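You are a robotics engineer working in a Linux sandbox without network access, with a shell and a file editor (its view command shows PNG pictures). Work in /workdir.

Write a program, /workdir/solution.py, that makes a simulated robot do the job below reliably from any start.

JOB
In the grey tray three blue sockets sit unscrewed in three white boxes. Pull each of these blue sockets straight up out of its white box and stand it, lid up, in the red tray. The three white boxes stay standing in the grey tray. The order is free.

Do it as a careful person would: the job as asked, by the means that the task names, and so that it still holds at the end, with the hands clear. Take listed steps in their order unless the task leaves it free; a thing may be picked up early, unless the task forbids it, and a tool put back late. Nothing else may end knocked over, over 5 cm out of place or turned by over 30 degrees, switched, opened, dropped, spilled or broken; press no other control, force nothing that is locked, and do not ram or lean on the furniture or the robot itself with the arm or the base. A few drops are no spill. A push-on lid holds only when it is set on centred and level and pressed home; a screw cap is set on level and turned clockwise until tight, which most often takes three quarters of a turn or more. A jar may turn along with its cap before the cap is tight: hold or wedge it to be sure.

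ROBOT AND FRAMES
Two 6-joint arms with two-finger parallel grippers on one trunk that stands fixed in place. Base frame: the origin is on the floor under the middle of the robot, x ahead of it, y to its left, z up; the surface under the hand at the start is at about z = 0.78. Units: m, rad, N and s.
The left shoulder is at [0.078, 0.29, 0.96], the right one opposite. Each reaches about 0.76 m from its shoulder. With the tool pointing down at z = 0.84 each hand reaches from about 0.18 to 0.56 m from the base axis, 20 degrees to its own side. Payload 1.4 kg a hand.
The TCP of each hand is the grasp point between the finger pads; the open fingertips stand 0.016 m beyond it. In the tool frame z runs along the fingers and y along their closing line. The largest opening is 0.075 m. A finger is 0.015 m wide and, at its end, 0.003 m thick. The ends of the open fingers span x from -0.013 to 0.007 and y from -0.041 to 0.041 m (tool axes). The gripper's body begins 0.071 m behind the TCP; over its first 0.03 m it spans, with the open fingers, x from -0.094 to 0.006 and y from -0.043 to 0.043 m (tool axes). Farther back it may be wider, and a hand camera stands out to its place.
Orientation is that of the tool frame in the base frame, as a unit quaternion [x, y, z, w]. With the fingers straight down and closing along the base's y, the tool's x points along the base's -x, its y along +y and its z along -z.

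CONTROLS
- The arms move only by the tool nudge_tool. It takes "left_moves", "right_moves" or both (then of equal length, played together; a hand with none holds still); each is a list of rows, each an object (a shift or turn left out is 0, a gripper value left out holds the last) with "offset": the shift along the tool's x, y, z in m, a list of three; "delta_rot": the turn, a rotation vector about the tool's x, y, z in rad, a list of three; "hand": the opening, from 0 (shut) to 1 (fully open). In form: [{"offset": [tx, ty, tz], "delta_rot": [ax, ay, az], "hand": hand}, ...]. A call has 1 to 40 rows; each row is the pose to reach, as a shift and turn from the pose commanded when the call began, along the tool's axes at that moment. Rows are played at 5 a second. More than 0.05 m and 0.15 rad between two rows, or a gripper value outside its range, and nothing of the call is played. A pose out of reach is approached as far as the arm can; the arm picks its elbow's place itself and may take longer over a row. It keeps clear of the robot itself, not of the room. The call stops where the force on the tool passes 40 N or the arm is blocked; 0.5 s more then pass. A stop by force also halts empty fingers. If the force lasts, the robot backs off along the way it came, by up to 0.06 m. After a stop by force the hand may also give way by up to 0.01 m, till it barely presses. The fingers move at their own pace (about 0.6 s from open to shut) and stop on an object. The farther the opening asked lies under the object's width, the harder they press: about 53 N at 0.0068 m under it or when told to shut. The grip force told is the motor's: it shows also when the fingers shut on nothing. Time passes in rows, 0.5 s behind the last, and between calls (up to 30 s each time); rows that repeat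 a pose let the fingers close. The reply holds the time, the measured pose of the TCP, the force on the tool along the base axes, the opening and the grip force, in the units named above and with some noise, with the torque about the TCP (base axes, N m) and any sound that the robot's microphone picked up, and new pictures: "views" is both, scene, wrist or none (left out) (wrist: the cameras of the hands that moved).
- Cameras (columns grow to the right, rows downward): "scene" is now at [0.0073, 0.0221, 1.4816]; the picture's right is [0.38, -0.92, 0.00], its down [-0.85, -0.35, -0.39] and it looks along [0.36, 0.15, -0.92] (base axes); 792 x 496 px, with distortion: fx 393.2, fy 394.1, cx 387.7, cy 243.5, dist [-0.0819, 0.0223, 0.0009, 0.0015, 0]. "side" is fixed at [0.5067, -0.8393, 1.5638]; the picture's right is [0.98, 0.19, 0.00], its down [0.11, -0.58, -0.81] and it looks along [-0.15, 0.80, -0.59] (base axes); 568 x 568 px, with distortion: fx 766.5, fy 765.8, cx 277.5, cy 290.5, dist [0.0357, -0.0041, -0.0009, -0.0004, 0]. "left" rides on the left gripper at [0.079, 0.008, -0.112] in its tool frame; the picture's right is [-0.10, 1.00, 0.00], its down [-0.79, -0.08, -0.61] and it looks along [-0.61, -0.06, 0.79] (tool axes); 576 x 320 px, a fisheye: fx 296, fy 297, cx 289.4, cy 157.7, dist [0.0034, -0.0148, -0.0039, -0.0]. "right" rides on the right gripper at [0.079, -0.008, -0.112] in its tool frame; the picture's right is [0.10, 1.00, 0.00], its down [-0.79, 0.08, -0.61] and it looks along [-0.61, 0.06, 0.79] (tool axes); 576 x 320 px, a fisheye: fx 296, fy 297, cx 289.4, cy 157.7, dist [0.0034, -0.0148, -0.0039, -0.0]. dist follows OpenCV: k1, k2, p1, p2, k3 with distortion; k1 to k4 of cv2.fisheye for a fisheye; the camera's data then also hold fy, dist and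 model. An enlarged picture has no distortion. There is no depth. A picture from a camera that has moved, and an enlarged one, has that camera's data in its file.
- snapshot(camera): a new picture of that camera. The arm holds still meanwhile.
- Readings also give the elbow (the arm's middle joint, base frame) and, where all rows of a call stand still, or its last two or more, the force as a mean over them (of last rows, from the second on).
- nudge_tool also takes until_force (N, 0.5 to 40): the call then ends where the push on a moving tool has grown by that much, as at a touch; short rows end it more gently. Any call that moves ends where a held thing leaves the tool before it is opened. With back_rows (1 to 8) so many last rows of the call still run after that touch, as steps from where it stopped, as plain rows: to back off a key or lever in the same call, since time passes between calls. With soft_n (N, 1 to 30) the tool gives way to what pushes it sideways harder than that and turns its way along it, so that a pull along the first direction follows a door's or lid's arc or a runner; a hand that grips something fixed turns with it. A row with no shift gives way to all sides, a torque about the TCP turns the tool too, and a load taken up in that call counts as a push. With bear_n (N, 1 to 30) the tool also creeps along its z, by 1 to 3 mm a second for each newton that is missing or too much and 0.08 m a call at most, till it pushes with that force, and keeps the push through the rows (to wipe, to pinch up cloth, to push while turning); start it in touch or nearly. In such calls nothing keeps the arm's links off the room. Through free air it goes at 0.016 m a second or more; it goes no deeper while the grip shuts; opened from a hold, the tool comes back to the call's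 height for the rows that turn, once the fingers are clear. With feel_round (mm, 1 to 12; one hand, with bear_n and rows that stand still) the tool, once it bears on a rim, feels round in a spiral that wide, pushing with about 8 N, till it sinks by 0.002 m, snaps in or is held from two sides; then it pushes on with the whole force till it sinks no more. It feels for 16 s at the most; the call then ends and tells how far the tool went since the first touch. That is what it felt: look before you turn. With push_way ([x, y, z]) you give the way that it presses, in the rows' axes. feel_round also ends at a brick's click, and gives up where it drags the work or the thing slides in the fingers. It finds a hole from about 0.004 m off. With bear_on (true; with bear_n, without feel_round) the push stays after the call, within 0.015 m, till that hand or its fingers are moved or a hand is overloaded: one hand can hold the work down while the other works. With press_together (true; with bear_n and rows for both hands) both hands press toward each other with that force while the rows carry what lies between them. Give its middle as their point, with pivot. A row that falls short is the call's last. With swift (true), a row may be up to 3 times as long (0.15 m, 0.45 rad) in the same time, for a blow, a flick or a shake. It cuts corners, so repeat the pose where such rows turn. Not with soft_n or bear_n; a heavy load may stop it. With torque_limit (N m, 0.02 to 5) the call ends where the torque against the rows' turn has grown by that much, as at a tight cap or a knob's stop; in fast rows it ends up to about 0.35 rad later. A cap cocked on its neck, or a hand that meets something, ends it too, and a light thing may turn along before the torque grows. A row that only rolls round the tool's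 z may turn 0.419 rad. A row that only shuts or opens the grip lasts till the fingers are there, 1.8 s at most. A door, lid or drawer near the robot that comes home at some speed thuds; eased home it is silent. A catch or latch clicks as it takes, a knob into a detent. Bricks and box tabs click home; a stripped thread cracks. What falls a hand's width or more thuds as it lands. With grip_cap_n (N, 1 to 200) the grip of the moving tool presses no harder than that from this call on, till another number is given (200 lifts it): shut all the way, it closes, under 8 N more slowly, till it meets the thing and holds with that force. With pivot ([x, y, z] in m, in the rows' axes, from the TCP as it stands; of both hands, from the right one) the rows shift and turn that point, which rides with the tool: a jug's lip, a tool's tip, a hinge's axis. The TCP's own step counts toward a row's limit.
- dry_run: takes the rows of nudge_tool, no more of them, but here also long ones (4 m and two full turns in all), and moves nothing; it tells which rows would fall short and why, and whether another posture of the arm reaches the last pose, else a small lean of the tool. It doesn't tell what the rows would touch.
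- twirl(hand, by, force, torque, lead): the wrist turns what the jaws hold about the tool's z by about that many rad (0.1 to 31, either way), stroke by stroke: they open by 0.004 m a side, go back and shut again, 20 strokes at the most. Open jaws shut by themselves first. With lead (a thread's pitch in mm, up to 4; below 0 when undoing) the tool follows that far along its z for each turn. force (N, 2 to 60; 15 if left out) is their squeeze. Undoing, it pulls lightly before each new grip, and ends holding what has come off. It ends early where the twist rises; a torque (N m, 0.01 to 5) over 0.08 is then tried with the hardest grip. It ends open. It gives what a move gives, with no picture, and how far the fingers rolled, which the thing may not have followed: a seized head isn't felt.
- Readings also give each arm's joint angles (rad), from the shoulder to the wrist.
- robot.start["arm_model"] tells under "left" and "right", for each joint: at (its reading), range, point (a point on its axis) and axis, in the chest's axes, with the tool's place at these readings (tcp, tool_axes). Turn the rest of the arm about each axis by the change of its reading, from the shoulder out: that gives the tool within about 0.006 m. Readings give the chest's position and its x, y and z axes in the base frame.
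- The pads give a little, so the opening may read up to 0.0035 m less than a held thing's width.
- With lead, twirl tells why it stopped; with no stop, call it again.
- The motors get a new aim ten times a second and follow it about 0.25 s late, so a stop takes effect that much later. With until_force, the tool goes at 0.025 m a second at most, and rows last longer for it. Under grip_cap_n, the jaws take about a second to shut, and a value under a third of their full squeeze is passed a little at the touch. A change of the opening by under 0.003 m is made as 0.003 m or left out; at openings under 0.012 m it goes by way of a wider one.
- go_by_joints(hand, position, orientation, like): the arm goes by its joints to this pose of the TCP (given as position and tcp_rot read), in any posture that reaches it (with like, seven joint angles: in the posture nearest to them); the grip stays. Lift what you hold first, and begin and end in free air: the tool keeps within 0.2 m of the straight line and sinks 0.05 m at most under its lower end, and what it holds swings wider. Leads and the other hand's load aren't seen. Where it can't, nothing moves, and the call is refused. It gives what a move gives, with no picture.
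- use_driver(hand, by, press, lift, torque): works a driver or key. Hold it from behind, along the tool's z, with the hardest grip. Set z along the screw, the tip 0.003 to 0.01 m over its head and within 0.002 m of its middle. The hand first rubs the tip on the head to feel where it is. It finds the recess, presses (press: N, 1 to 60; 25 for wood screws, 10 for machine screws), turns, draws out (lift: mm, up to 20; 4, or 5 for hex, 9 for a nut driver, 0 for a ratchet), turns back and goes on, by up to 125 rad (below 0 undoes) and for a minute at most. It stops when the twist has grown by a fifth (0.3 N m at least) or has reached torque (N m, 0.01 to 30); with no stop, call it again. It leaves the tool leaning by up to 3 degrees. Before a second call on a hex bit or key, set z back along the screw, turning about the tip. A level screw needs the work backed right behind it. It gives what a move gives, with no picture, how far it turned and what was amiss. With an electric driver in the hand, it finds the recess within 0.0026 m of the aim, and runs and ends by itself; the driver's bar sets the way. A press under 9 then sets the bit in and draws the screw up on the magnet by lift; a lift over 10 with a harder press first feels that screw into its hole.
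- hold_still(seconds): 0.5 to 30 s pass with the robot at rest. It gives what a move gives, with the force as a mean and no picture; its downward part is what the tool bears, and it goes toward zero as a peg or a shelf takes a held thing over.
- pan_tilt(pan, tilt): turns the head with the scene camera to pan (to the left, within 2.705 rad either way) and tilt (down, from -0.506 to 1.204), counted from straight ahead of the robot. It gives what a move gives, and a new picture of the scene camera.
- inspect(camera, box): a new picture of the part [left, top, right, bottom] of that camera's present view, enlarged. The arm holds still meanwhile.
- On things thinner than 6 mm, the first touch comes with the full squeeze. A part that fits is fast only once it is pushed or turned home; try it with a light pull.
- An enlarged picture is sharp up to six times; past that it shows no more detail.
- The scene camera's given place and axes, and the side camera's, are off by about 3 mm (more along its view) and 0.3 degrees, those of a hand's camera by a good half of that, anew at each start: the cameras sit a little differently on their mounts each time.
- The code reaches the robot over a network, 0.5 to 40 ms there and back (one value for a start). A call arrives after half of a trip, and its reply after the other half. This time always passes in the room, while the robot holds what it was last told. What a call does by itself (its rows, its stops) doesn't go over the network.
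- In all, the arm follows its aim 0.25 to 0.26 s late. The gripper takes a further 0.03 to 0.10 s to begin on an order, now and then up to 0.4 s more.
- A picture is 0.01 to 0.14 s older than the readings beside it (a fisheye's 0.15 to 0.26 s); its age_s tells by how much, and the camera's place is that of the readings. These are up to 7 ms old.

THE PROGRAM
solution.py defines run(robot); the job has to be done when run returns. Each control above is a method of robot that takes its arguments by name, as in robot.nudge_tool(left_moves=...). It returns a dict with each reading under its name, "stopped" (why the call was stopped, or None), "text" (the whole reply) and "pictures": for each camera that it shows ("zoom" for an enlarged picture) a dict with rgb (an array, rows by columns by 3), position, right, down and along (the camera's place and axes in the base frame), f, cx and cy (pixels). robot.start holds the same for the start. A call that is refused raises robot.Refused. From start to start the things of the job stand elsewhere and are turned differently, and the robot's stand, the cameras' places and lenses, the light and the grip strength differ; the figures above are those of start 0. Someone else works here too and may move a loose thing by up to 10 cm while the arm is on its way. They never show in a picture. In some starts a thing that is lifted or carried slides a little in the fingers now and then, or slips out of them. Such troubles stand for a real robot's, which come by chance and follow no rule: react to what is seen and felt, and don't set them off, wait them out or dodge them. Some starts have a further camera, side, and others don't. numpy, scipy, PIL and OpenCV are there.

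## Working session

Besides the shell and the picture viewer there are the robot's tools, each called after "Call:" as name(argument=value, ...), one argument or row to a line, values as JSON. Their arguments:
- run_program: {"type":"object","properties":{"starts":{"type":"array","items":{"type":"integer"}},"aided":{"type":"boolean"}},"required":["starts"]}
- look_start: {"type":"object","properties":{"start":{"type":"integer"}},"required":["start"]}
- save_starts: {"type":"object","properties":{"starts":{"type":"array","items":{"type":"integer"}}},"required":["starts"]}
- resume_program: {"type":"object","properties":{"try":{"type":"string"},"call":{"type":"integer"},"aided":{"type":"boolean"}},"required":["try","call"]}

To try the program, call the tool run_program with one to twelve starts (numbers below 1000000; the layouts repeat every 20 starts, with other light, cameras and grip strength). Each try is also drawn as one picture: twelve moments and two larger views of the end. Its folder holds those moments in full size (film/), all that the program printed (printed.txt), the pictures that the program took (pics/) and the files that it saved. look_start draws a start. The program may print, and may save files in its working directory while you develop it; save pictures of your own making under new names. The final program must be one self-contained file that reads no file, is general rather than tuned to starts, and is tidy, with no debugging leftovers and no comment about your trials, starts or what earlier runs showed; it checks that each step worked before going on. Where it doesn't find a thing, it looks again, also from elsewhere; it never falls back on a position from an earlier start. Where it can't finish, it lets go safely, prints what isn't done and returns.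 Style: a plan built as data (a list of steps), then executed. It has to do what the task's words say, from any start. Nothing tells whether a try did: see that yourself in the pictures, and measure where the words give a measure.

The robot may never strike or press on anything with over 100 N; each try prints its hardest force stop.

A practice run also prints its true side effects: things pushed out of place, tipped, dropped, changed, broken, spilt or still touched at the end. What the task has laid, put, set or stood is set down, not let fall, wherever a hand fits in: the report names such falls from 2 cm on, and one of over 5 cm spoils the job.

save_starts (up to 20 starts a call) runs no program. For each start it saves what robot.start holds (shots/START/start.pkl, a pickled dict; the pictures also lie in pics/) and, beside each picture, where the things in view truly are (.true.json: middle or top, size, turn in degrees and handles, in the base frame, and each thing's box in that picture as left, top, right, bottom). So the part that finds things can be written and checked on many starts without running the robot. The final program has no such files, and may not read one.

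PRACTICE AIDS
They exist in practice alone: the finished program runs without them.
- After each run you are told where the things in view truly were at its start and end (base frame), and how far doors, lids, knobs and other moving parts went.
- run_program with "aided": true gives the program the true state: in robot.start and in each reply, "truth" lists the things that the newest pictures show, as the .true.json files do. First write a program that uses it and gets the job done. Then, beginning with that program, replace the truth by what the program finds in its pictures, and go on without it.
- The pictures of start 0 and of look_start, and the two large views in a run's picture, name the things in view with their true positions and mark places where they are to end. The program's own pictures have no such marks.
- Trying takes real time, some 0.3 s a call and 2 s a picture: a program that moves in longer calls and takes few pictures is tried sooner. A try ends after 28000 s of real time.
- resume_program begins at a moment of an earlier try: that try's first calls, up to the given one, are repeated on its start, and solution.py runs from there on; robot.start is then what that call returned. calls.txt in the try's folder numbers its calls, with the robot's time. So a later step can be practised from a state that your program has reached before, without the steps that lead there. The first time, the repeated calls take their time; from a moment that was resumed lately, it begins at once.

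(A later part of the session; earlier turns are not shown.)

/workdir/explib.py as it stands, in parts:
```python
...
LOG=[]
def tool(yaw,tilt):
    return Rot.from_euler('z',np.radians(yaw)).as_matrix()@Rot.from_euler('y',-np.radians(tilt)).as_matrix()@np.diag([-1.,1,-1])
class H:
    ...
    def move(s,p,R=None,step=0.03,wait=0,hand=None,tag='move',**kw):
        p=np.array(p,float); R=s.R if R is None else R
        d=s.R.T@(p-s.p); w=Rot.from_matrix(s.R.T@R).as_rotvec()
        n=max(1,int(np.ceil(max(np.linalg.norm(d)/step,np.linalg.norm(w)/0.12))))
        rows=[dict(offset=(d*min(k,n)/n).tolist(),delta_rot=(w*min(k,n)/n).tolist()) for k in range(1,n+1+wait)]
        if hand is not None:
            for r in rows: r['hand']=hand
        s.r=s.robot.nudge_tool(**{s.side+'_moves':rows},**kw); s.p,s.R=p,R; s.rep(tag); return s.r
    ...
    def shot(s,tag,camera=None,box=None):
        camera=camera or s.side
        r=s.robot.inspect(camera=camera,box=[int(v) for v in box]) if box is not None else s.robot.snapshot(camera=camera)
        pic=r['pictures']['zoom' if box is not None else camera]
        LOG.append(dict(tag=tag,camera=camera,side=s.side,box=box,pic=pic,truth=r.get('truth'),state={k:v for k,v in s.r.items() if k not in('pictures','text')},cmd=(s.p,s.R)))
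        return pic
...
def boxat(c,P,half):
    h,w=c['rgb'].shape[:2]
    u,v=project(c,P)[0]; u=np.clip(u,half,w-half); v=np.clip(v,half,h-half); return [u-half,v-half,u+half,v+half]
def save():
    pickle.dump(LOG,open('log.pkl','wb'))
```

View /workdir/pics/a.png

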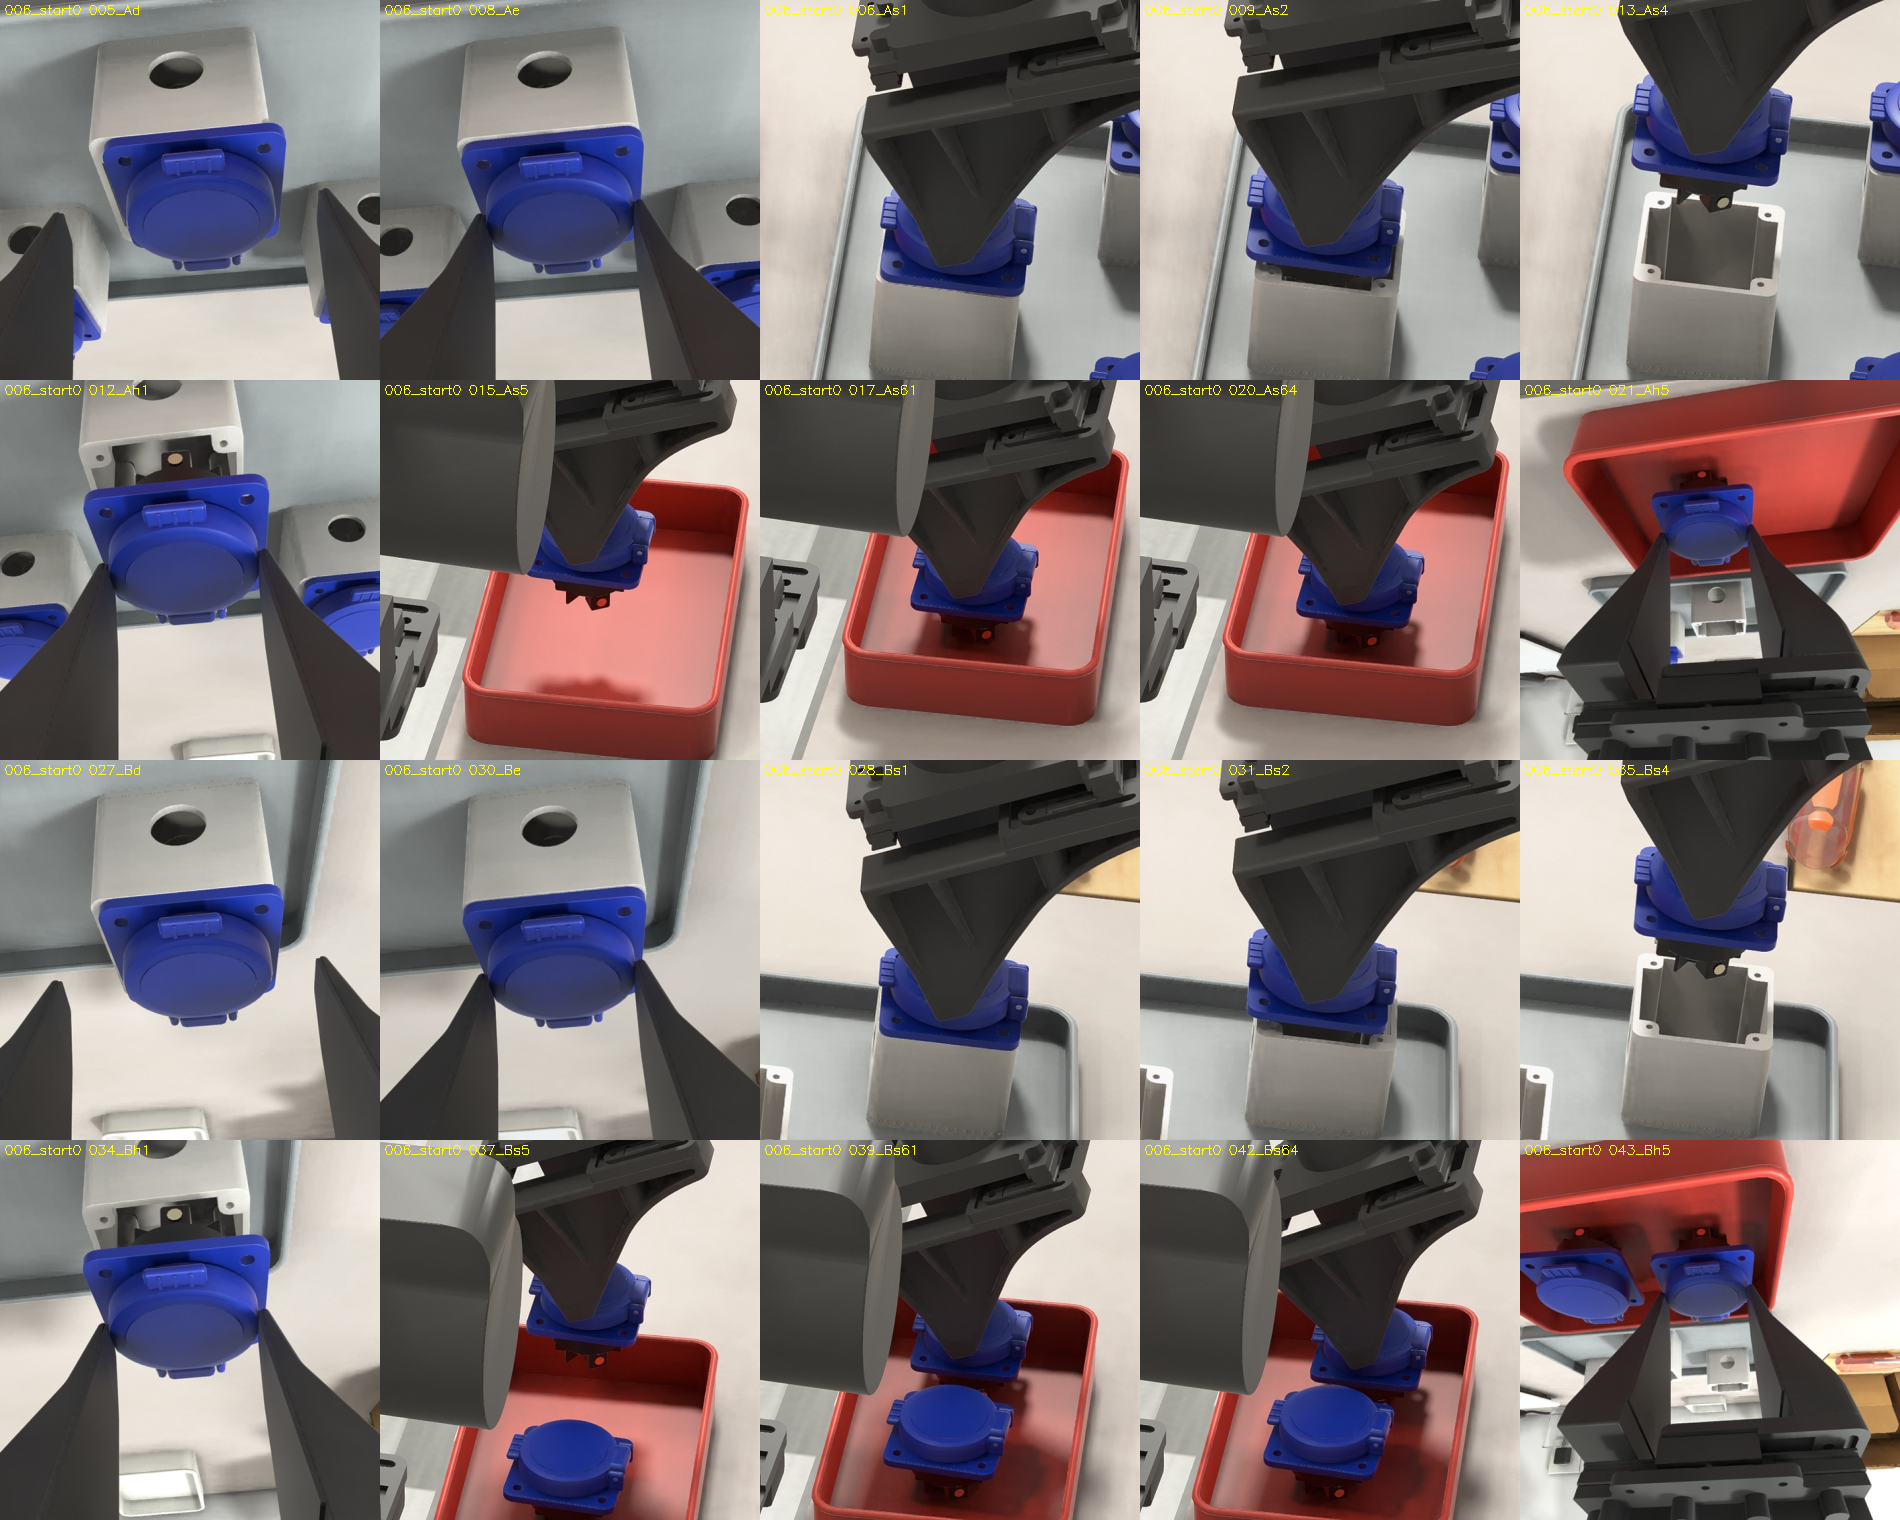

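```bash
cd /workdir; cat > exp.py <<'E'
def run(robot):
    L,Rr=H(robot,'left'),H(robot,'right')
    T=[t for t in robot.start['truth'] if t['name']=='red reject tray' and 'centre' in t][0]; C=np.array(T['centre'])
    Rr.move([0.27,-0.33,0.98]); L.move([0.27,0.33,0.98])
    r=robot.pan_tilt(pan=0.0,tilt=1.0); c=r['pictures']['scene']
    LOG.append(dict(tag='scene',pic=c,truth=r.get('truth')))
    L.shot('work',camera='scene',box=[260,120,500,340])
    L.shot('tray',camera='scene',box=boxat(c,C,66))
    for A,sg in((L,1),(Rr,-1)):
        A.move([C[0]-0.04,C[1],0.90],tool(-15*sg,30),wait=2)
        A.shot(A.side+'_tray'); A.shot(A.side+'_tips',box=[196,70,386,170])
        A.move([0.27,0.33*sg,0.98],tool(0,0))
    save()
E
cat explib.py exp.py > solution.py
```

```text
(no output)
```

Call:
run_program(
  starts=[20,21,22,23,24,25,26,27,28,29,30,31],
  aided=true,
)

```text
start 20: the program ran to its end; ended at 18 s after 13 calls; force stops 0; side effects: none; picture: runs/007_start20/film.png
truly, at the start (base frame, m): lidded socket middle [0.489, 0.044, 0.819], turned -90.0 degrees; red reject tray top [0.345, 0.067, 0.783], turned 93.0 degrees; lidded socket middle [0.566, -0.037, 0.819], turned -90.0 degrees; lidded socket middle [0.566, 0.117, 0.819], turned -90.0 degrees; red reject tray middle [0.345, 0.067, 0.795], turned 93.0 degrees; socket lid middle [0.487, 0.044, 0.836], turned to -0.0 degrees (shut 0.0, open 115.0); socket lid middle [0.564, 0.117, 0.836], turned to -0.0 degrees (shut 0.0, open 115.0); socket box middle [0.488, 0.04, 0.804], turned -90.0 degrees; socket box middle [0.565, 0.115, 0.804], turned -90.0 degrees; socket lid middle [0.564, -0.037, 0.836], turned to -0.0 degrees (shut 0.0, open 115.0); grey parts tray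 middle [0.53, 0.04, 0.787], turned -90.0 degrees; socket box middle [0.565, -0.035, 0.804], turned -90.0 degrees; cross-head screwdriver middle [0.62, 0.384, 0.792], turned -96.0 degrees; gasket carton front flap middle [0.728, 0.323, 0.858], turned to 8.0 degrees (shut -90.0, open 8.0); parts scale tare button middle [0.589, -0.37, 0.799], slid to -0.0 (shut 0.0, open 0.002); gasket carton right flap middle [0.765, 0.251, 0.855], turned to 0.0 degrees (shut -90.0, open 0.0)
truly, at the end (base frame, m): lidded socket middle [0.489, 0.044, 0.819], turned -90.0 degrees; red reject tray top [0.345, 0.067, 0.783], turned 93.0 degrees; lidded socket middle [0.566, -0.037, 0.819], turned -90.0 degrees; lidded socket middle [0.566, 0.117, 0.819], turned -90.0 degrees; red reject tray middle [0.345, 0.067, 0.795], turned 93.0 degrees; parts scale tare button middle [0.589, -0.37, 0.799], slid to -0.0 (shut 0.0, open 0.002); socket lid middle [0.487, 0.044, 0.836], turned to -0.0 degrees (shut 0.0, open 115.0); socket lid middle [0.564, 0.117, 0.836], turned to -0.0 degrees (shut 0.0, open 115.0); cross-head screwdriver middle [0.62, 0.384, 0.792], turned -96.0 degrees; socket box middle [0.488, 0.04, 0.804], turned -90.0 degrees; socket box middle [0.565, 0.115, 0.804], turned -90.0 degrees; grey parts tray middle [0.53, 0.04, 0.787], turned -90.0 degrees; screw middle [0.631, 0.521, 0.824], turned 91.0 degrees; socket lid middle [0.564, -0.037, 0.836], turned to -0.0 degrees (shut 0.0, open 115.0); parts scale middle [0.675, -0.315, 0.789], turned -90.0 degrees
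truly, parts that move: socket lid turns from 0 (shut) to 115 (open) degrees: -0 at the start, -0 to -0 on the way, -0 at the end; socket lid turns from 0 (shut) to 115 (open) degrees: -0 at the start, -0 to -0 on the way, -0 at the end; socket lid turns from 0 (shut) to 115 (open) degrees: -0 at the start, -0 to -0 on the way, -0 at the end; gasket carton front flap turns from -90 (shut) to 8 (open) degrees: 8 at the start, 8 to 8 on the way, 8 at the end; parts scale tare button slides from 0 (shut) to 2 (open) mm: -0 at the start, -0 to -0 on the way, -0 at the end; gasket carton right flap turns from -90 (shut) to 0 (open) degrees: 0 at the start, 0 to 0 on the way, 0 at the end
move t 2.2 err mm [ 4.  -1.4 -1.3] deg [-0.46 -0.11 -0.11] F [4.0, 0.6, 1.3] open 0.075 0.0 None []
move t 4.0 err mm [1.5 0.7 0.4] deg [0.34 0.   0.12] F [4.0, -1.2, 2.3] open 0.075 0.1 None []
move t 8.4 err mm [-1.7  2.5  0.3] deg [ 0.31  0.63 -0.05] F [-1.7, 1.5, -0.2] open 0.075 0.1 None []
move t 11.1 err mm [-1.  -0.6 -0.3] deg [0.11 0.   0.11] F [-5.4, -0.4, -4.0] open 0.075 0.0 None []
move t 14.9 err mm [-1.  -2.7  0. ] deg [0.27 0.45 0.2 ] F [-1.2, -5.2, 0.3] open 0.075 0.1 None []
move t 18.3 err mm [-1.6  0.4 -0.5] deg [-0.11 -0.11  0.11] F [-3.6, 2.7, -2.2] open 0.075 0.0 None []

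start 21: the program ran to its end; ended at 19 s after 13 calls; force stops 0; side effects: none; picture: runs/007_start21/film.png
truly, at the start (base frame, m): lidded socket middle [0.489, 0.094, 0.819], turned -90.0 degrees; red reject tray top [0.355, 0.173, 0.783], turned 100.0 degrees; lidded socket middle [0.566, 0.013, 0.819], turned -90.0 degrees; lidded socket middle [0.566, 0.167, 0.819], turned -90.0 degrees; red reject tray middle [0.355, 0.173, 0.795], turned 100.0 degrees; socket lid middle [0.487, 0.094, 0.836], turned to -0.0 degrees (shut 0.0, open 115.0); socket box middle [0.488, 0.09, 0.804], turned -90.0 degrees; socket lid middle [0.564, 0.167, 0.836], turned to -0.0 degrees (shut 0.0, open 115.0); socket box middle [0.565, 0.165, 0.804], turned -90.0 degrees; grey parts tray middle [0.53, 0.09, 0.787], turned -90.0 degrees; socket lid middle [0.564, 0.013, 0.836], turned to -0.0 degrees (shut 0.0, open 115.0); socket box middle [0.565, 0.015, 0.804], turned -90.0 degrees; cross-head screwdriver middle [0.62, 0.434, 0.792], turned -96.0 degrees; gasket carton front flap middle [0.728, 0.373, 0.858], turned to 8.0 degrees (shut -90.0, open 8.0); gasket carton right flap middle [0.765, 0.301, 0.855], turned to 0.0 degrees (shut -90.0, open 0.0); parts scale tare button middle [0.589, -0.32, 0.799], slid to -0.0 (shut 0.0, open 0.002)
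truly, at the end (base frame, m): lidded socket middle [0.489, 0.094, 0.819], turned -90.0 degrees; red reject tray top [0.355, 0.173, 0.783], turned 100.0 degrees; lidded socket middle [0.566, 0.013, 0.819], turned -90.0 degrees; lidded socket middle [0.566, 0.167, 0.819], turned -90.0 degrees; red reject tray middle [0.355, 0.173, 0.795], turned 100.0 degrees; socket lid middle [0.487, 0.094, 0.836], turned to -0.0 degrees (shut 0.0, open 115.0); socket lid middle [0.564, 0.167, 0.836], turned to -0.0 degrees (shut 0.0, open 115.0); parts scale tare button middle [0.589, -0.32, 0.799], slid to -0.0 (shut 0.0, open 0.002); socket box middle [0.488, 0.09, 0.804], turned -90.0 degrees; socket box middle [0.565, 0.165, 0.804], turned -90.0 degrees; cross-head screwdriver middle [0.62, 0.434, 0.792], turned -96.0 degrees; grey parts tray middle [0.53, 0.09, 0.787], turned -90.0 degrees
truly, parts that move: socket lid turns from 0 (shut) to 115 (open) degrees: -0 at the start, -0 to -0 on the way, -0 at the end; socket lid turns from 0 (shut) to 115 (open) degrees: -0 at the start, -0 to -0 on the way, -0 at the end; socket lid turns from 0 (shut) to 115 (open) degrees: -0 at the start, -0 to -0 on the way, -0 at the end; gasket carton front flap turns from -90 (shut) to 8 (open) degrees: 8 at the start, 8 to 8 on the way, 8 at the end; gasket carton right flap turns from -90 (shut) to 0 (open) degrees: 0 at the start, 0 to 0 on the way, 0 at the end; parts scale tare button slides from 0 (shut) to 2 (open) mm: -0 at the start, -0 to -0 on the way, -0 at the end
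move t 2.6 err mm [ 0.5 -0.9 -1.2] deg [-0.34  0.34 -0.12] F [0.8, 1.4, -1.1] open 0.075 0.1 None []
move t 4.1 err mm [ 3.3  0.4 -2.5] deg [ 0.   -0.34  0.23] F [3.2, -0.6, 2.4] open 0.075 0.0 None []
move t 7.8 err mm [0.6 0.7 3.9] deg [-0.14 -0.27 -0.14] F [0.8, 1.5, 1.9] open 0.075 0.0 None []
move t 9.8 err mm [-1.3 -0.3  1. ] deg [-0.11  0.    0.  ] F [-4.9, -2.3, -3.5] open 0.075 0.1 None []
move t 14.4 err mm [-1.7  1.5  4.5] deg [0.52 0.26 0.26] F [-3.3, -7.3, -2.4] open 0.075 0.2 None []
move t 18.6 err mm [-0.6 -0.1 -2.2] deg [-0.23 -0.46 -0.11] F [-1.7, 1.8, -0.6] open 0.075 0.2 None []

start 22: the program ran to its end; ended at 17 s after 13 calls; force stops 0; side effects: none; picture: runs/007_start22/film.png
truly, at the start (base frame, m): lidded socket middle [0.439, 0.094, 0.819], turned -90.0 degrees; red reject tray top [0.318, 0.041, 0.783], turned 94.0 degrees; lidded socket middle [0.516, 0.013, 0.819], turned -90.0 degrees; lidded socket middle [0.516, 0.167, 0.819], turned -90.0 degrees; red reject tray middle [0.318, 0.041, 0.795], turned 94.0 degrees; socket lid middle [0.514, 0.013, 0.836], turned to -0.0 degrees (shut 0.0, open 115.0); socket lid middle [0.437, 0.094, 0.836], turned to -0.0 degrees (shut 0.0, open 115.0); socket box middle [0.515, 0.015, 0.804], turned -90.0 degrees; socket lid middle [0.514, 0.167, 0.836], turned to -0.0 degrees (shut 0.0, open 115.0); socket box middle [0.438, 0.09, 0.804], turned -90.0 degrees; socket box middle [0.515, 0.165, 0.804], turned -90.0 degrees; grey parts tray middle [0.48, 0.09, 0.787], turned -90.0 degrees; parts scale tare button middle [0.539, -0.32, 0.799], slid to -0.0 (shut 0.0, open 0.002); cross-head screwdriver middle [0.57, 0.434, 0.792], turned -96.0 degrees; parts scale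 middle [0.625, -0.265, 0.789], turned -90.0 degrees; gasket carton front flap middle [0.678, 0.373, 0.858], turned to 8.0 degrees (shut -90.0, open 8.0)
truly, at the end (base frame, m): lidded socket middle [0.439, 0.094, 0.819], turned -90.0 degrees; red reject tray top [0.318, 0.041, 0.783], turned 94.0 degrees; lidded socket middle [0.516, 0.013, 0.819], turned -90.0 degrees; lidded socket middle [0.516, 0.167, 0.819], turned -90.0 degrees; parts scale tare button middle [0.539, -0.32, 0.799], slid to -0.0 (shut 0.0, open 0.002); socket lid middle [0.437, 0.094, 0.836], turned to -0.0 degrees (shut 0.0, open 115.0); socket lid middle [0.514, 0.167, 0.836], turned to -0.0 degrees (shut 0.0, open 115.0); socket box middle [0.438, 0.09, 0.804], turned -90.0 degrees; socket box middle [0.515, 0.165, 0.804], turned -90.0 degrees; red reject tray middle [0.318, 0.041, 0.795], turned 94.0 degrees; cross-head screwdriver middle [0.57, 0.434, 0.792], turned -96.0 degrees; grey parts tray middle [0.48, 0.09, 0.787], turned -90.0 degrees; parts scale middle [0.625, -0.265, 0.789], turned -90.0 degrees; bin for finished sockets middle [0.63, -0.455, 0.842], turned -90.0 degrees; socket lid middle [0.514, 0.013, 0.836], turned to -0.0 degrees (shut 0.0, open 115.0); gasket carton front flap middle [0.678, 0.373, 0.858], turned to 8.0 degrees (shut -90.0, open 8.0)
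truly, parts that move: socket lid turns from 0 (shut) to 115 (open) degrees: -0 at the start, -0 to -0 on the way, -0 at the end; socket lid turns from 0 (shut) to 115 (open) degrees: -0 at the start, -0 to -0 on the way, -0 at the end; socket lid turns from 0 (shut) to 115 (open) degrees: -0 at the start, -0 to -0 on the way, -0 at the end; parts scale tare button slides from 0 (shut) to 2 (open) mm: -0 at the start, -0 to -0 on the way, -0 at the end; gasket carton front flap turns from -90 (shut) to 8 (open) degrees: 8 at the start, 8 to 8 on the way, 8 at the end
move t 2.2 err mm [ 1.1 -1.7  1.5] deg [-0.46 -0.11 -0.12] F [3.3, -1.1, 1.2] open 0.0751 0.0 None []
move t 3.5 err mm [-0.9 -0.4 -0.8] deg [0.46 0.34 0.  ] F [1.8, -1.1, 1.1] open 0.0751 0.1 None []
move t 7.8 err mm [-3.8  3.8 -0.4] deg [ 0.18  0.53 -0.08] F [-0.9, 2.8, 0.0] open 0.0751 0.1 None []
move t 10.3 err mm [-2.   0.4  0.7] deg [ 0.34  0.11 -0.23] F [-2.9, -0.7, -1.3] open 0.0751 0.1 None []
move t 13.8 err mm [-1.4 -2.7  2.3] deg [0.18 0.32 0.17] F [-2.6, -4.2, 0.4] open 0.0751 0.0 None []
move t 17.0 err mm [-2.4  0.5 -1.5] deg [0. 0. 0.] F [-6.0, 1.1, -3.8] open 0.0751 0.1 None []

start 23: the program ran to its end; ended at 17 s after 13 calls; force stops 0; side effects: none; picture: runs/007_start23/film.png
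truly, at the start (base frame, m): lidded socket middle [0.439, -0.006, 0.819], turned -90.0 degrees; red reject tray top [0.303, -0.047, 0.783], turned -73.0 degrees; lidded socket middle [0.516, -0.087, 0.819], turned -90.0 degrees; lidded socket middle [0.516, 0.067, 0.819], turned -90.0 degrees; socket lid middle [0.437, -0.006, 0.836], turned to -0.0 degrees (shut 0.0, open 115.0); red reject tray middle [0.303, -0.047, 0.795], turned -73.0 degrees; socket lid middle [0.514, -0.087, 0.836], turned to -0.0 degrees (shut 0.0, open 115.0); socket lid middle [0.514, 0.067, 0.836], turned to -0.0 degrees (shut 0.0, open 115.0); socket box middle [0.438, -0.01, 0.804], turned -90.0 degrees; socket box middle [0.515, -0.085, 0.804], turned -90.0 degrees; socket box middle [0.515, 0.065, 0.804], turned -90.0 degrees; grey parts tray middle [0.48, -0.01, 0.787], turned -90.0 degrees; cross-head screwdriver middle [0.57, 0.334, 0.792], turned -96.0 degrees; parts scale tare button middle [0.539, -0.42, 0.799], slid to -0.0 (shut 0.0, open 0.002); parts scale middle [0.625, -0.365, 0.789], turned -90.0 degrees; gasket carton front flap middle [0.678, 0.273, 0.858], turned to 8.0 degrees (shut -90.0, open 8.0)
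truly, at the end (base frame, m): lidded socket middle [0.439, -0.006, 0.819], turned -90.0 degrees; red reject tray top [0.303, -0.047, 0.783], turned -73.0 degrees; lidded socket middle [0.516, -0.087, 0.819], turned -90.0 degrees; lidded socket middle [0.516, 0.067, 0.819], turned -90.0 degrees; parts scale tare button middle [0.539, -0.42, 0.799], slid to -0.0 (shut 0.0, open 0.002); red reject tray middle [0.303, -0.047, 0.795], turned -73.0 degrees; cross-head screwdriver middle [0.57, 0.334, 0.792], turned -96.0 degrees; socket lid middle [0.514, -0.087, 0.836], turned to -0.0 degrees (shut 0.0, open 115.0); screw middle [0.581, 0.471, 0.824], turned 91.0 degrees; socket lid middle [0.514, 0.067, 0.836], turned to -0.0 degrees (shut 0.0, open 115.0); socket box middle [0.515, -0.085, 0.804], turned -90.0 degrees; socket lid middle [0.437, -0.006, 0.836], turned to -0.0 degrees (shut 0.0, open 115.0); socket lid middle [0.601, 0.462, 0.805], turned to -0.0 degrees (shut 0.0, open 115.0); gasket middle [0.6, 0.474, 0.805], turned -99.0 degrees; lidded socket middle [0.599, 0.479, 0.805], turned -105.0 degrees; parts scale middle [0.625, -0.365, 0.789], turned -90.0 degrees
truly, parts that move: socket lid turns from 0 (shut) to 115 (open) degrees: -0 at the start, -0 to -0 on the way, -0 at the end; socket lid turns from 0 (shut) to 115 (open) degrees: -0 at the start, -0 to -0 on the way, -0 at the end; socket lid turns from 0 (shut) to 115 (open) degrees: -0 at the start, -0 to -0 on the way, -0 at the end; parts scale tare button slides from 0 (shut) to 2 (open) mm: -0 at the start, -0 to -0 on the way, -0 at the end; gasket carton front flap turns from -90 (shut) to 8 (open) degrees: 8 at the start, 8 to 8 on the way, 8 at the end; socket lid turns from 0 (shut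) to 115 (open) degrees: -0 at the start, -0 to -0 on the way, -0 at the end
move t 1.6 err mm [ 5.1  0.8 -0.7] deg [-0.34 -0.23 -0.23] F [2.3, -0.1, 1.9] open 0.0749 0.0 None []
move t 3.5 err mm [ 2.4  0.5 -0.4] deg [ 0.57 -0.    0.12] F [4.9, -0.8, 1.5] open 0.0749 0.1 None []
move t 8.4 err mm [-2.2  1.6  1.1] deg [ 0.4   0.25 -0.13] F [-1.3, 4.5, 0.0] open 0.0749 0.1 None []
move t 11.5 err mm [-3.7  1.8 -2.1] deg [ 0.23 -0.11  0.  ] F [-4.2, -0.4, -2.7] open 0.0749 0.0 None []
move t 14.4 err mm [-1.9 -1.3 -3.5] deg [-0.26  0.63  0.3 ] F [-1.3, -2.9, 0.0] open 0.0749 0.0 None []
move t 17.0 err mm [-0.4 -2.7 -0.1] deg [ 0.   -0.23 -0.34] F [-3.6, 0.6, -3.7] open 0.0749 0.1 None []

start 24: the program ran to its end; ended at 18 s after 13 calls; force stops 0; side effects: none; picture: runs/007_start24/film.png
truly, at the start (base frame, m): lidded socket middle [0.439, 0.044, 0.819], turned -90.0 degrees; red reject tray top [0.297, 0.11, 0.783], turned -83.0 degrees; lidded socket middle [0.516, -0.037, 0.819], turned -90.0 degrees; lidded socket middle [0.516, 0.117, 0.819], turned -90.0 degrees; red reject tray middle [0.297, 0.11, 0.795], turned -83.0 degrees; socket lid middle [0.437, 0.044, 0.836], turned to -0.0 degrees (shut 0.0, open 115.0); socket lid middle [0.514, -0.037, 0.836], turned to -0.0 degrees (shut 0.0, open 115.0); socket box middle [0.438, 0.04, 0.804], turned -90.0 degrees; socket lid middle [0.514, 0.117, 0.836], turned to -0.0 degrees (shut 0.0, open 115.0); socket box middle [0.515, -0.035, 0.804], turned -90.0 degrees; socket box middle [0.515, 0.115, 0.804], turned -90.0 degrees; grey parts tray middle [0.48, 0.04, 0.787], turned -90.0 degrees; cross-head screwdriver middle [0.57, 0.384, 0.792], turned -96.0 degrees; gasket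 carton front flap middle [0.678, 0.323, 0.858], turned to 8.0 degrees (shut -90.0, open 8.0); parts scale tare button middle [0.539, -0.37, 0.799], slid to -0.0 (shut 0.0, open 0.002); gasket carton right flap middle [0.715, 0.251, 0.855], turned to 0.0 degrees (shut -90.0, open 0.0)
truly, at the end (base frame, m): lidded socket middle [0.439, 0.044, 0.819], turned -90.0 degrees; red reject tray top [0.297, 0.11, 0.783], turned -83.0 degrees; lidded socket middle [0.516, -0.037, 0.819], turned -90.0 degrees; lidded socket middle [0.516, 0.117, 0.819], turned -90.0 degrees; red reject tray middle [0.297, 0.11, 0.795], turned -83.0 degrees; parts scale tare button middle [0.539, -0.37, 0.799], slid to -0.0 (shut 0.0, open 0.002); cross-head screwdriver middle [0.57, 0.384, 0.792], turned -96.0 degrees; socket lid middle [0.514, 0.117, 0.836], turned to -0.0 degrees (shut 0.0, open 115.0); socket lid middle [0.437, 0.044, 0.836], turned to -0.0 degrees (shut 0.0, open 115.0); socket box middle [0.515, 0.115, 0.804], turned -90.0 degrees; socket box middle [0.438, 0.04, 0.804], turned -90.0 degrees; parts scale middle [0.625, -0.315, 0.789], turned -90.0 degrees; socket lid middle [0.514, -0.037, 0.836], turned to -0.0 degrees (shut 0.0, open 115.0); grey parts tray middle [0.48, 0.04, 0.787], turned -90.0 degrees; socket lid middle [0.601, 0.512, 0.805], turned to -0.0 degrees (shut 0.0, open 115.0); socket box middle [0.515, -0.035, 0.804], turned -90.0 degrees
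truly, parts that move: socket lid turns from 0 (shut) to 115 (open) degrees: -0 at the start, -0 to -0 on the way, -0 at the end; socket lid turns from 0 (shut) to 115 (open) degrees: -0 at the start, -0 to -0 on the way, -0 at the end; socket lid turns from 0 (shut) to 115 (open) degrees: -0 at the start, -0 to -0 on the way, -0 at the end; gasket carton front flap turns from -90 (shut) to 8 (open) degrees: 8 at the start, 8 to 8 on the way, 8 at the end; parts scale tare button slides from 0 (shut) to 2 (open) mm: -0 at the start, -0 to -0 on the way, -0 at the end; gasket carton right flap turns from -90 (shut) to 0 (open) degrees: 0 at the start, 0 to 0 on the way, 0 at the end; socket lid turns from 0 (shut) to 115 (open) degrees: -0 at the start, -0 to -0 on the way, -0 at the end
move t 2.4 err mm [ 1.4 -0.6 -1.5] deg [-0.57 -0.11 -0.11] F [4.7, 0.4, 1.5] open 0.0749 0.1 None []
move t 3.9 err mm [ 2.6  1.8 -1.4] deg [ 0.46 -0.23  0.  ] F [4.5, -0.9, 2.0] open 0.0749 0.1 None []
move t 7.9 err mm [0.3 0.  2.3] deg [-0.46 -0.12 -0.23] F [0.7, -0.2, 0.8] open 0.0749 0.1 None []
move t 10.1 err mm [-1.3 -0.4  0.2] deg [ 0.11 -0.23 -0.11] F [-5.1, -1.0, -4.2] open 0.0749 0.1 None []
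move t 14.1 err mm [-0.7 -1.5  2.7] deg [0.13 0.09 0.02] F [-1.4, -4.4, -0.6] open 0.0749 0.0 None []
move t 17.7 err mm [ 1.8 -0.7 -3.4] deg [-0.11 -0.34  0.11] F [-4.9, 1.8, -3.6] open 0.0749 0.1 None []

start 25: the program ran to its end; ended at 18 s after 13 calls; force stops 0; side effects: none; picture: runs/007_start25/film.png
truly, at the start (base frame, m): lidded socket middle [0.539, 0.094, 0.819], turned -90.0 degrees; red reject tray top [0.382, -0.023, 0.783], turned 86.0 degrees; lidded socket middle [0.616, 0.013, 0.819], turned -90.0 degrees; lidded socket middle [0.616, 0.167, 0.819], turned -90.0 degrees; socket lid middle [0.537, 0.094, 0.836], turned to -0.0 degrees (shut 0.0, open 115.0); red reject tray middle [0.382, -0.023, 0.795], turned 86.0 degrees; socket box middle [0.538, 0.09, 0.804], turned -90.0 degrees; socket lid middle [0.614, 0.167, 0.836], turned to -0.0 degrees (shut 0.0, open 115.0); grey parts tray middle [0.58, 0.09, 0.787], turned -90.0 degrees; socket box middle [0.615, 0.165, 0.804], turned -90.0 degrees; socket lid middle [0.614, 0.013, 0.836], turned to -0.0 degrees (shut 0.0, open 115.0); socket box middle [0.615, 0.015, 0.804], turned -90.0 degrees; cross-head screwdriver middle [0.67, 0.434, 0.792], turned -96.0 degrees
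truly, at the end (base frame, m): lidded socket middle [0.539, 0.094, 0.819], turned -90.0 degrees; red reject tray top [0.382, -0.023, 0.783], turned 86.0 degrees; lidded socket middle [0.616, 0.013, 0.819], turned -90.0 degrees; lidded socket middle [0.616, 0.167, 0.819], turned -90.0 degrees; red reject tray middle [0.382, -0.023, 0.795], turned 86.0 degrees; socket lid middle [0.537, 0.094, 0.836], turned to -0.0 degrees (shut 0.0, open 115.0); socket box middle [0.538, 0.09, 0.804], turned -90.0 degrees; socket lid middle [0.614, 0.167, 0.836], turned to -0.0 degrees (shut 0.0, open 115.0); parts scale tare button middle [0.639, -0.32, 0.799], slid to -0.0 (shut 0.0, open 0.002); socket box middle [0.615, 0.165, 0.804], turned -90.0 degrees; grey parts tray middle [0.58, 0.09, 0.787], turned -90.0 degrees; cross-head screwdriver middle [0.67, 0.434, 0.792], turned -96.0 degrees
truly, parts that move: socket lid turns from 0 (shut) to 115 (open) degrees: -0 at the start, -0 to -0 on the way, -0 at the end; socket lid turns from 0 (shut) to 115 (open) degrees: -0 at the start, -0 to -0 on the way, -0 at the end; socket lid turns from 0 (shut) to 115 (open) degrees: -0 at the start, -0 to -0 on the way, -0 at the end; parts scale tare button slides from 0 (shut) to 2 (open) mm: -0 at the start, -0 to -0 on the way, -0 at the end
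move t 2.2 err mm [ 1.4 -1.9  1.9] deg [-0.57 -0.34 -0.11] F [1.4, 1.0, 3.1] open 0.0751 0.2 None []
move t 3.9 err mm [4.2 0.3 0.9] deg [ 0.46 -0.11  0.  ] F [4.2, -0.2, 2.2] open 0.0751 0.1 None []
move t 8.8 err mm [-2.1  3.4  0.9] deg [ 0.06  0.41 -0.12] F [-2.4, 3.4, -1.1] open 0.0751 0.1 None []
move t 12.0 err mm [-0.3 -0.5 -0.2] deg [ 0.11 -0.23  0.11] F [0.1, -0.8, -0.4] open 0.0751 0.1 None []
move t 15.1 err mm [-1.7 -2.7 -0.1] deg [-0.31  0.37  0.17] F [-2.2, -3.7, -0.8] open 0.0751 0.1 None []
move t 18.1 err mm [-1.1  0.6  0.2] deg [-0.34 -0.11  0.  ] F [-4.7, 0.0, -3.0] open 0.0751 0.0 None []

start 26: the program ran to its end; ended at 17 s after 13 calls; force stops 0; side effects: none; picture: runs/007_start26/film.png
truly, at the start (base frame, m): lidded socket middle [0.439, 0.044, 0.819], turned -90.0 degrees; red reject tray top [0.314, 0.116, 0.783], turned 86.0 degrees; lidded socket middle [0.516, -0.037, 0.819], turned -90.0 degrees; lidded socket middle [0.516, 0.117, 0.819], turned -90.0 degrees; socket lid middle [0.437, 0.044, 0.836], turned to -0.0 degrees (shut 0.0, open 115.0); red reject tray middle [0.314, 0.116, 0.795], turned 86.0 degrees; socket lid middle [0.514, -0.037, 0.836], turned to -0.0 degrees (shut 0.0, open 115.0); socket box middle [0.438, 0.04, 0.804], turned -90.0 degrees; socket box middle [0.515, -0.035, 0.804], turned -90.0 degrees; socket lid middle [0.514, 0.117, 0.836], turned to -0.0 degrees (shut 0.0, open 115.0); grey parts tray middle [0.48, 0.04, 0.787], turned -90.0 degrees; socket box middle [0.515, 0.115, 0.804], turned -90.0 degrees; cross-head screwdriver middle [0.57, 0.384, 0.792], turned -96.0 degrees; parts scale tare button middle [0.539, -0.37, 0.799], slid to -0.0 (shut 0.0, open 0.002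); gasket carton front flap middle [0.678, 0.323, 0.858], turned to 8.0 degrees (shut -90.0, open 8.0); parts scale middle [0.625, -0.315, 0.789], turned -90.0 degrees
truly, at the end (base frame, m): lidded socket middle [0.439, 0.044, 0.819], turned -90.0 degrees; red reject tray top [0.314, 0.116, 0.783], turned 86.0 degrees; lidded socket middle [0.516, -0.037, 0.819], turned -90.0 degrees; lidded socket middle [0.516, 0.117, 0.819], turned -90.0 degrees; red reject tray middle [0.314, 0.116, 0.795], turned 86.0 degrees; parts scale tare button middle [0.539, -0.37, 0.799], slid to -0.0 (shut 0.0, open 0.002); cross-head screwdriver middle [0.57, 0.384, 0.792], turned -96.0 degrees; socket lid middle [0.514, 0.117, 0.836], turned to -0.0 degrees (shut 0.0, open 115.0); socket lid middle [0.437, 0.044, 0.836], turned to -0.0 degrees (shut 0.0, open 115.0); socket box middle [0.515, 0.115, 0.804], turned -90.0 degrees; socket box middle [0.438, 0.04, 0.804], turned -90.0 degrees; parts scale middle [0.625, -0.315, 0.789], turned -90.0 degrees; grey parts tray middle [0.48, 0.04, 0.787], turned -90.0 degrees; socket lid middle [0.514, -0.037, 0.836], turned to -0.0 degrees (shut 0.0, open 115.0); socket lid middle [0.601, 0.512, 0.805], turned to -0.0 degrees (shut 0.0, open 115.0); gasket middle [0.599, 0.524, 0.805], turned -99.0 degrees
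truly, parts that move: socket lid turns from 0 (shut) to 115 (open) degrees: -0 at the start, -0 to -0 on the way, -0 at the end; socket lid turns from 0 (shut) to 115 (open) degrees: -0 at the start, -0 to -0 on the way, -0 at the end; socket lid turns from 0 (shut) to 115 (open) degrees: -0 at the start, -0 to -0 on the way, -0 at the end; parts scale tare button slides from 0 (shut) to 2 (open) mm: -0 at the start, -0 to -0 on the way, -0 at the end; gasket carton front flap turns from -90 (shut) to 8 (open) degrees: 8 at the start, 8 to 8 on the way, 8 at the end; socket lid turns from 0 (shut) to 115 (open) degrees: -0 at the start, -0 to -0 on the way, -0 at the end
move t 2.2 err mm [ 4.2 -0.8 -0.5] deg [-0.57 -0.11 -0.12] F [3.8, 0.5, 0.9] open 0.0749 0.0 None []
move t 3.5 err mm [ 0.9 -0.9 -0.6] deg [ 0.23  0.57 -0.  ] F [2.5, -0.6, 0.2] open 0.0749 0.0 None []
move t 7.5 err mm [ 0.1 -0.1  1.9] deg [-0.36  0.24  0.02] F [0.4, 1.3, 0.6] open 0.0749 0.1 None []
move t 9.6 err mm [ 0.  -2.1 -1.3] deg [ 0.    0.   -0.11] F [-5.9, -1.1, -3.4] open 0.0749 0.1 None []
move t 13.7 err mm [-0.9 -1.5  2.7] deg [0.29 0.09 0.32] F [-2.0, -5.2, -0.8] open 0.0749 0.1 None []
move t 17.5 err mm [-2.3  0.6 -1.3] deg [-0.34 -0.23  0.11] F [-1.1, 0.8, -1.7] open 0.0749 0.2 None []

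start 27: the program ran to its end; ended at 18 s after 13 calls; force stops 0; side effects: none; picture: runs/007_start27/film.png
truly, at the start (base frame, m): lidded socket middle [0.489, 0.044, 0.819], turned -90.0 degrees; red reject tray top [0.328, 0.024, 0.783], turned -88.0 degrees; lidded socket middle [0.566, -0.037, 0.819], turned -90.0 degrees; lidded socket middle [0.566, 0.117, 0.819], turned -90.0 degrees; red reject tray middle [0.328, 0.024, 0.795], turned -88.0 degrees; socket lid middle [0.487, 0.044, 0.836], turned to -0.0 degrees (shut 0.0, open 115.0); socket box middle [0.488, 0.04, 0.804], turned -90.0 degrees; socket lid middle [0.564, 0.117, 0.836], turned to -0.0 degrees (shut 0.0, open 115.0); grey parts tray middle [0.53, 0.04, 0.787], turned -90.0 degrees; socket box middle [0.565, 0.115, 0.804], turned -90.0 degrees; socket lid middle [0.564, -0.037, 0.836], turned to -0.0 degrees (shut 0.0, open 115.0); socket box middle [0.565, -0.035, 0.804], turned -90.0 degrees; cross-head screwdriver middle [0.62, 0.384, 0.792], turned -96.0 degrees
truly, at the end (base frame, m): lidded socket middle [0.489, 0.044, 0.819], turned -90.0 degrees; red reject tray top [0.328, 0.024, 0.783], turned -88.0 degrees; lidded socket middle [0.566, -0.037, 0.819], turned -90.0 degrees; lidded socket middle [0.566, 0.117, 0.819], turned -90.0 degrees; red reject tray middle [0.328, 0.024, 0.795], turned -88.0 degrees; parts scale tare button middle [0.589, -0.37, 0.799], slid to -0.0 (shut 0.0, open 0.002); socket lid middle [0.487, 0.044, 0.836], turned to -0.0 degrees (shut 0.0, open 115.0); socket lid middle [0.564, 0.117, 0.836], turned to -0.0 degrees (shut 0.0, open 115.0); cross-head screwdriver middle [0.62, 0.384, 0.792], turned -96.0 degrees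; socket box middle [0.488, 0.04, 0.804], turned -90.0 degrees; socket box middle [0.565, 0.115, 0.804], turned -90.0 degrees; grey parts tray middle [0.53, 0.04, 0.787], turned -90.0 degrees; socket lid middle [0.564, -0.037, 0.836], turned to -0.0 degrees (shut 0.0, open 115.0); parts scale middle [0.675, -0.315, 0.789], turned -90.0 degrees
truly, parts that move: socket lid turns from 0 (shut) to 115 (open) degrees: -0 at the start, -0 to -0 on the way, -0 at the end; socket lid turns from 0 (shut) to 115 (open) degrees: -0 at the start, -0 to -0 on the way, -0 at the end; socket lid turns from 0 (shut) to 115 (open) degrees: -0 at the start, -0 to -0 on the way, -0 at the end; parts scale tare button slides from 0 (shut) to 2 (open) mm: -0 at the start, -0 to -0 on the way, -0 at the end
move t 2.4 err mm [-1.5 -0.2 -2.4] deg [-0.57 -0.12 -0.23] F [-1.3, 0.3, -1.1] open 0.075 0.1 None []
move t 4.3 err mm [ 2.  -0.7  0.6] deg [ 0.11 -0.23  0.12] F [2.7, -0.2, 0.6] open 0.075 0.0 None []
move t 8.8 err mm [-0.9  2.1  1. ] deg [-0.16  0.43 -0.18] F [-1.3, 4.0, -0.4] open 0.075 0.1 None []
move t 11.6 err mm [-0.3  0.8 -0.6] deg [-0.11 -0.11  0.  ] F [-0.1, -1.1, -0.5] open 0.075 0.0 None []
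move t 15.1 err mm [-3.3 -2.7  0.6] deg [-0.34  0.62  0.16] F [-2.0, -4.1, -1.5] open 0.075 0.1 None []
move t 18.3 err mm [-3.   0.9 -0.3] deg [-0.11 -0.23 -0.11] F [-2.0, 0.6, -1.7] open 0.075 0.1 None []

start 28: the program ran to its end; ended at 18 s after 13 calls; force stops 0; side effects: none; picture: runs/007_start28/film.png
truly, at the start (base frame, m): lidded socket middle [0.539, -0.006, 0.819], turned -90.0 degrees; red reject tray top [0.391, 0.085, 0.783], turned 0.0 degrees; lidded socket middle [0.616, -0.087, 0.819], turned -90.0 degrees; lidded socket middle [0.616, 0.067, 0.819], turned -90.0 degrees; red reject tray middle [0.391, 0.085, 0.795], turned 0.0 degrees; socket lid middle [0.537, -0.006, 0.836], turned to -0.0 degrees (shut 0.0, open 115.0); socket lid middle [0.614, 0.067, 0.836], turned to -0.0 degrees (shut 0.0, open 115.0); socket box middle [0.538, -0.01, 0.804], turned -90.0 degrees; socket box middle [0.615, 0.065, 0.804], turned -90.0 degrees; grey parts tray middle [0.58, -0.01, 0.787], turned -90.0 degrees; cross-head screwdriver middle [0.67, 0.334, 0.792], turned -96.0 degrees; socket lid middle [0.614, -0.087, 0.836], turned to -0.0 degrees (shut 0.0, open 115.0); socket box middle [0.615, -0.085, 0.804], turned -90.0 degrees
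truly, at the end (base frame, m): lidded socket middle [0.539, -0.006, 0.819], turned -90.0 degrees; red reject tray top [0.391, 0.085, 0.783], turned 0.0 degrees; lidded socket middle [0.616, -0.087, 0.819], turned -90.0 degrees; lidded socket middle [0.616, 0.067, 0.819], turned -90.0 degrees; red reject tray middle [0.391, 0.085, 0.795], turned 0.0 degrees; parts scale tare button middle [0.639, -0.42, 0.799], slid to -0.0 (shut 0.0, open 0.002); socket lid middle [0.537, -0.006, 0.836], turned to -0.0 degrees (shut 0.0, open 115.0); cross-head screwdriver middle [0.67, 0.334, 0.792], turned -96.0 degrees; socket lid middle [0.614, -0.087, 0.836], turned to -0.0 degrees (shut 0.0, open 115.0)
truly, parts that move: socket lid turns from 0 (shut) to 115 (open) degrees: -0 at the start, -0 to -0 on the way, -0 at the end; socket lid turns from 0 (shut) to 115 (open) degrees: -0 at the start, -0 to -0 on the way, -0 at the end; socket lid turns from 0 (shut) to 115 (open) degrees: -0 at the start, -0 to -0 on the way, -0 at the end; parts scale tare button slides from 0 (shut) to 2 (open) mm: -0 at the start, -0 to -0 on the way, -0 at the end
move t 2.2 err mm [0.2 1.3 0.2] deg [-0.57 -0.23 -0.  ] F [-1.9, 2.0, -0.8] open 0.075 0.1 None []
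move t 3.9 err mm [ 2.1 -0.7  1. ] deg [0.69 0.   0.  ] F [4.9, -0.3, 1.7] open 0.075 0.0 None []
move t 8.1 err mm [-4.2  1.6  0.6] deg [ 0.09  0.4  -0.23] F [-0.4, 2.3, 0.2] open 0.075 0.0 None []
move t 10.8 err mm [-3.5 -3.2 -2. ] deg [ 0.34 -0.34  0.  ] F [-1.6, -1.6, -1.8] open 0.075 0.1 None []
move t 14.7 err mm [ 0.7 -0.5  3.8] deg [0.45 0.14 0.11] F [0.6, -2.1, 0.6] open 0.075 0.0 None []
move t 18.4 err mm [ 0.   0.  -0.9] deg [-0.11  0.   -0.23] F [-4.0, 0.8, -2.6] open 0.075 0.1 None []

start 29: the program ran to its end; ended at 18 s after 13 calls; force stops 0; side effects: none; picture: runs/007_start29/film.png
truly, at the start (base frame, m): lidded socket middle [0.489, -0.006, 0.819], turned -90.0 degrees; red reject tray top [0.355, 0.03, 0.783], turned -77.0 degrees; lidded socket middle [0.566, -0.087, 0.819], turned -90.0 degrees; lidded socket middle [0.566, 0.067, 0.819], turned -90.0 degrees; red reject tray middle [0.355, 0.03, 0.795], turned -77.0 degrees; socket lid middle [0.487, -0.006, 0.836], turned to -0.0 degrees (shut 0.0, open 115.0); socket box middle [0.488, -0.01, 0.804], turned -90.0 degrees; socket lid middle [0.564, -0.087, 0.836], turned to -0.0 degrees (shut 0.0, open 115.0); socket lid middle [0.564, 0.067, 0.836], turned to -0.0 degrees (shut 0.0, open 115.0); socket box middle [0.565, -0.085, 0.804], turned -90.0 degrees; socket box middle [0.565, 0.065, 0.804], turned -90.0 degrees; grey parts tray middle [0.53, -0.01, 0.787], turned -90.0 degrees; cross-head screwdriver middle [0.62, 0.334, 0.792], turned -96.0 degrees; parts scale tare button middle [0.589, -0.42, 0.799], slid to -0.0 (shut 0.0, open 0.002)
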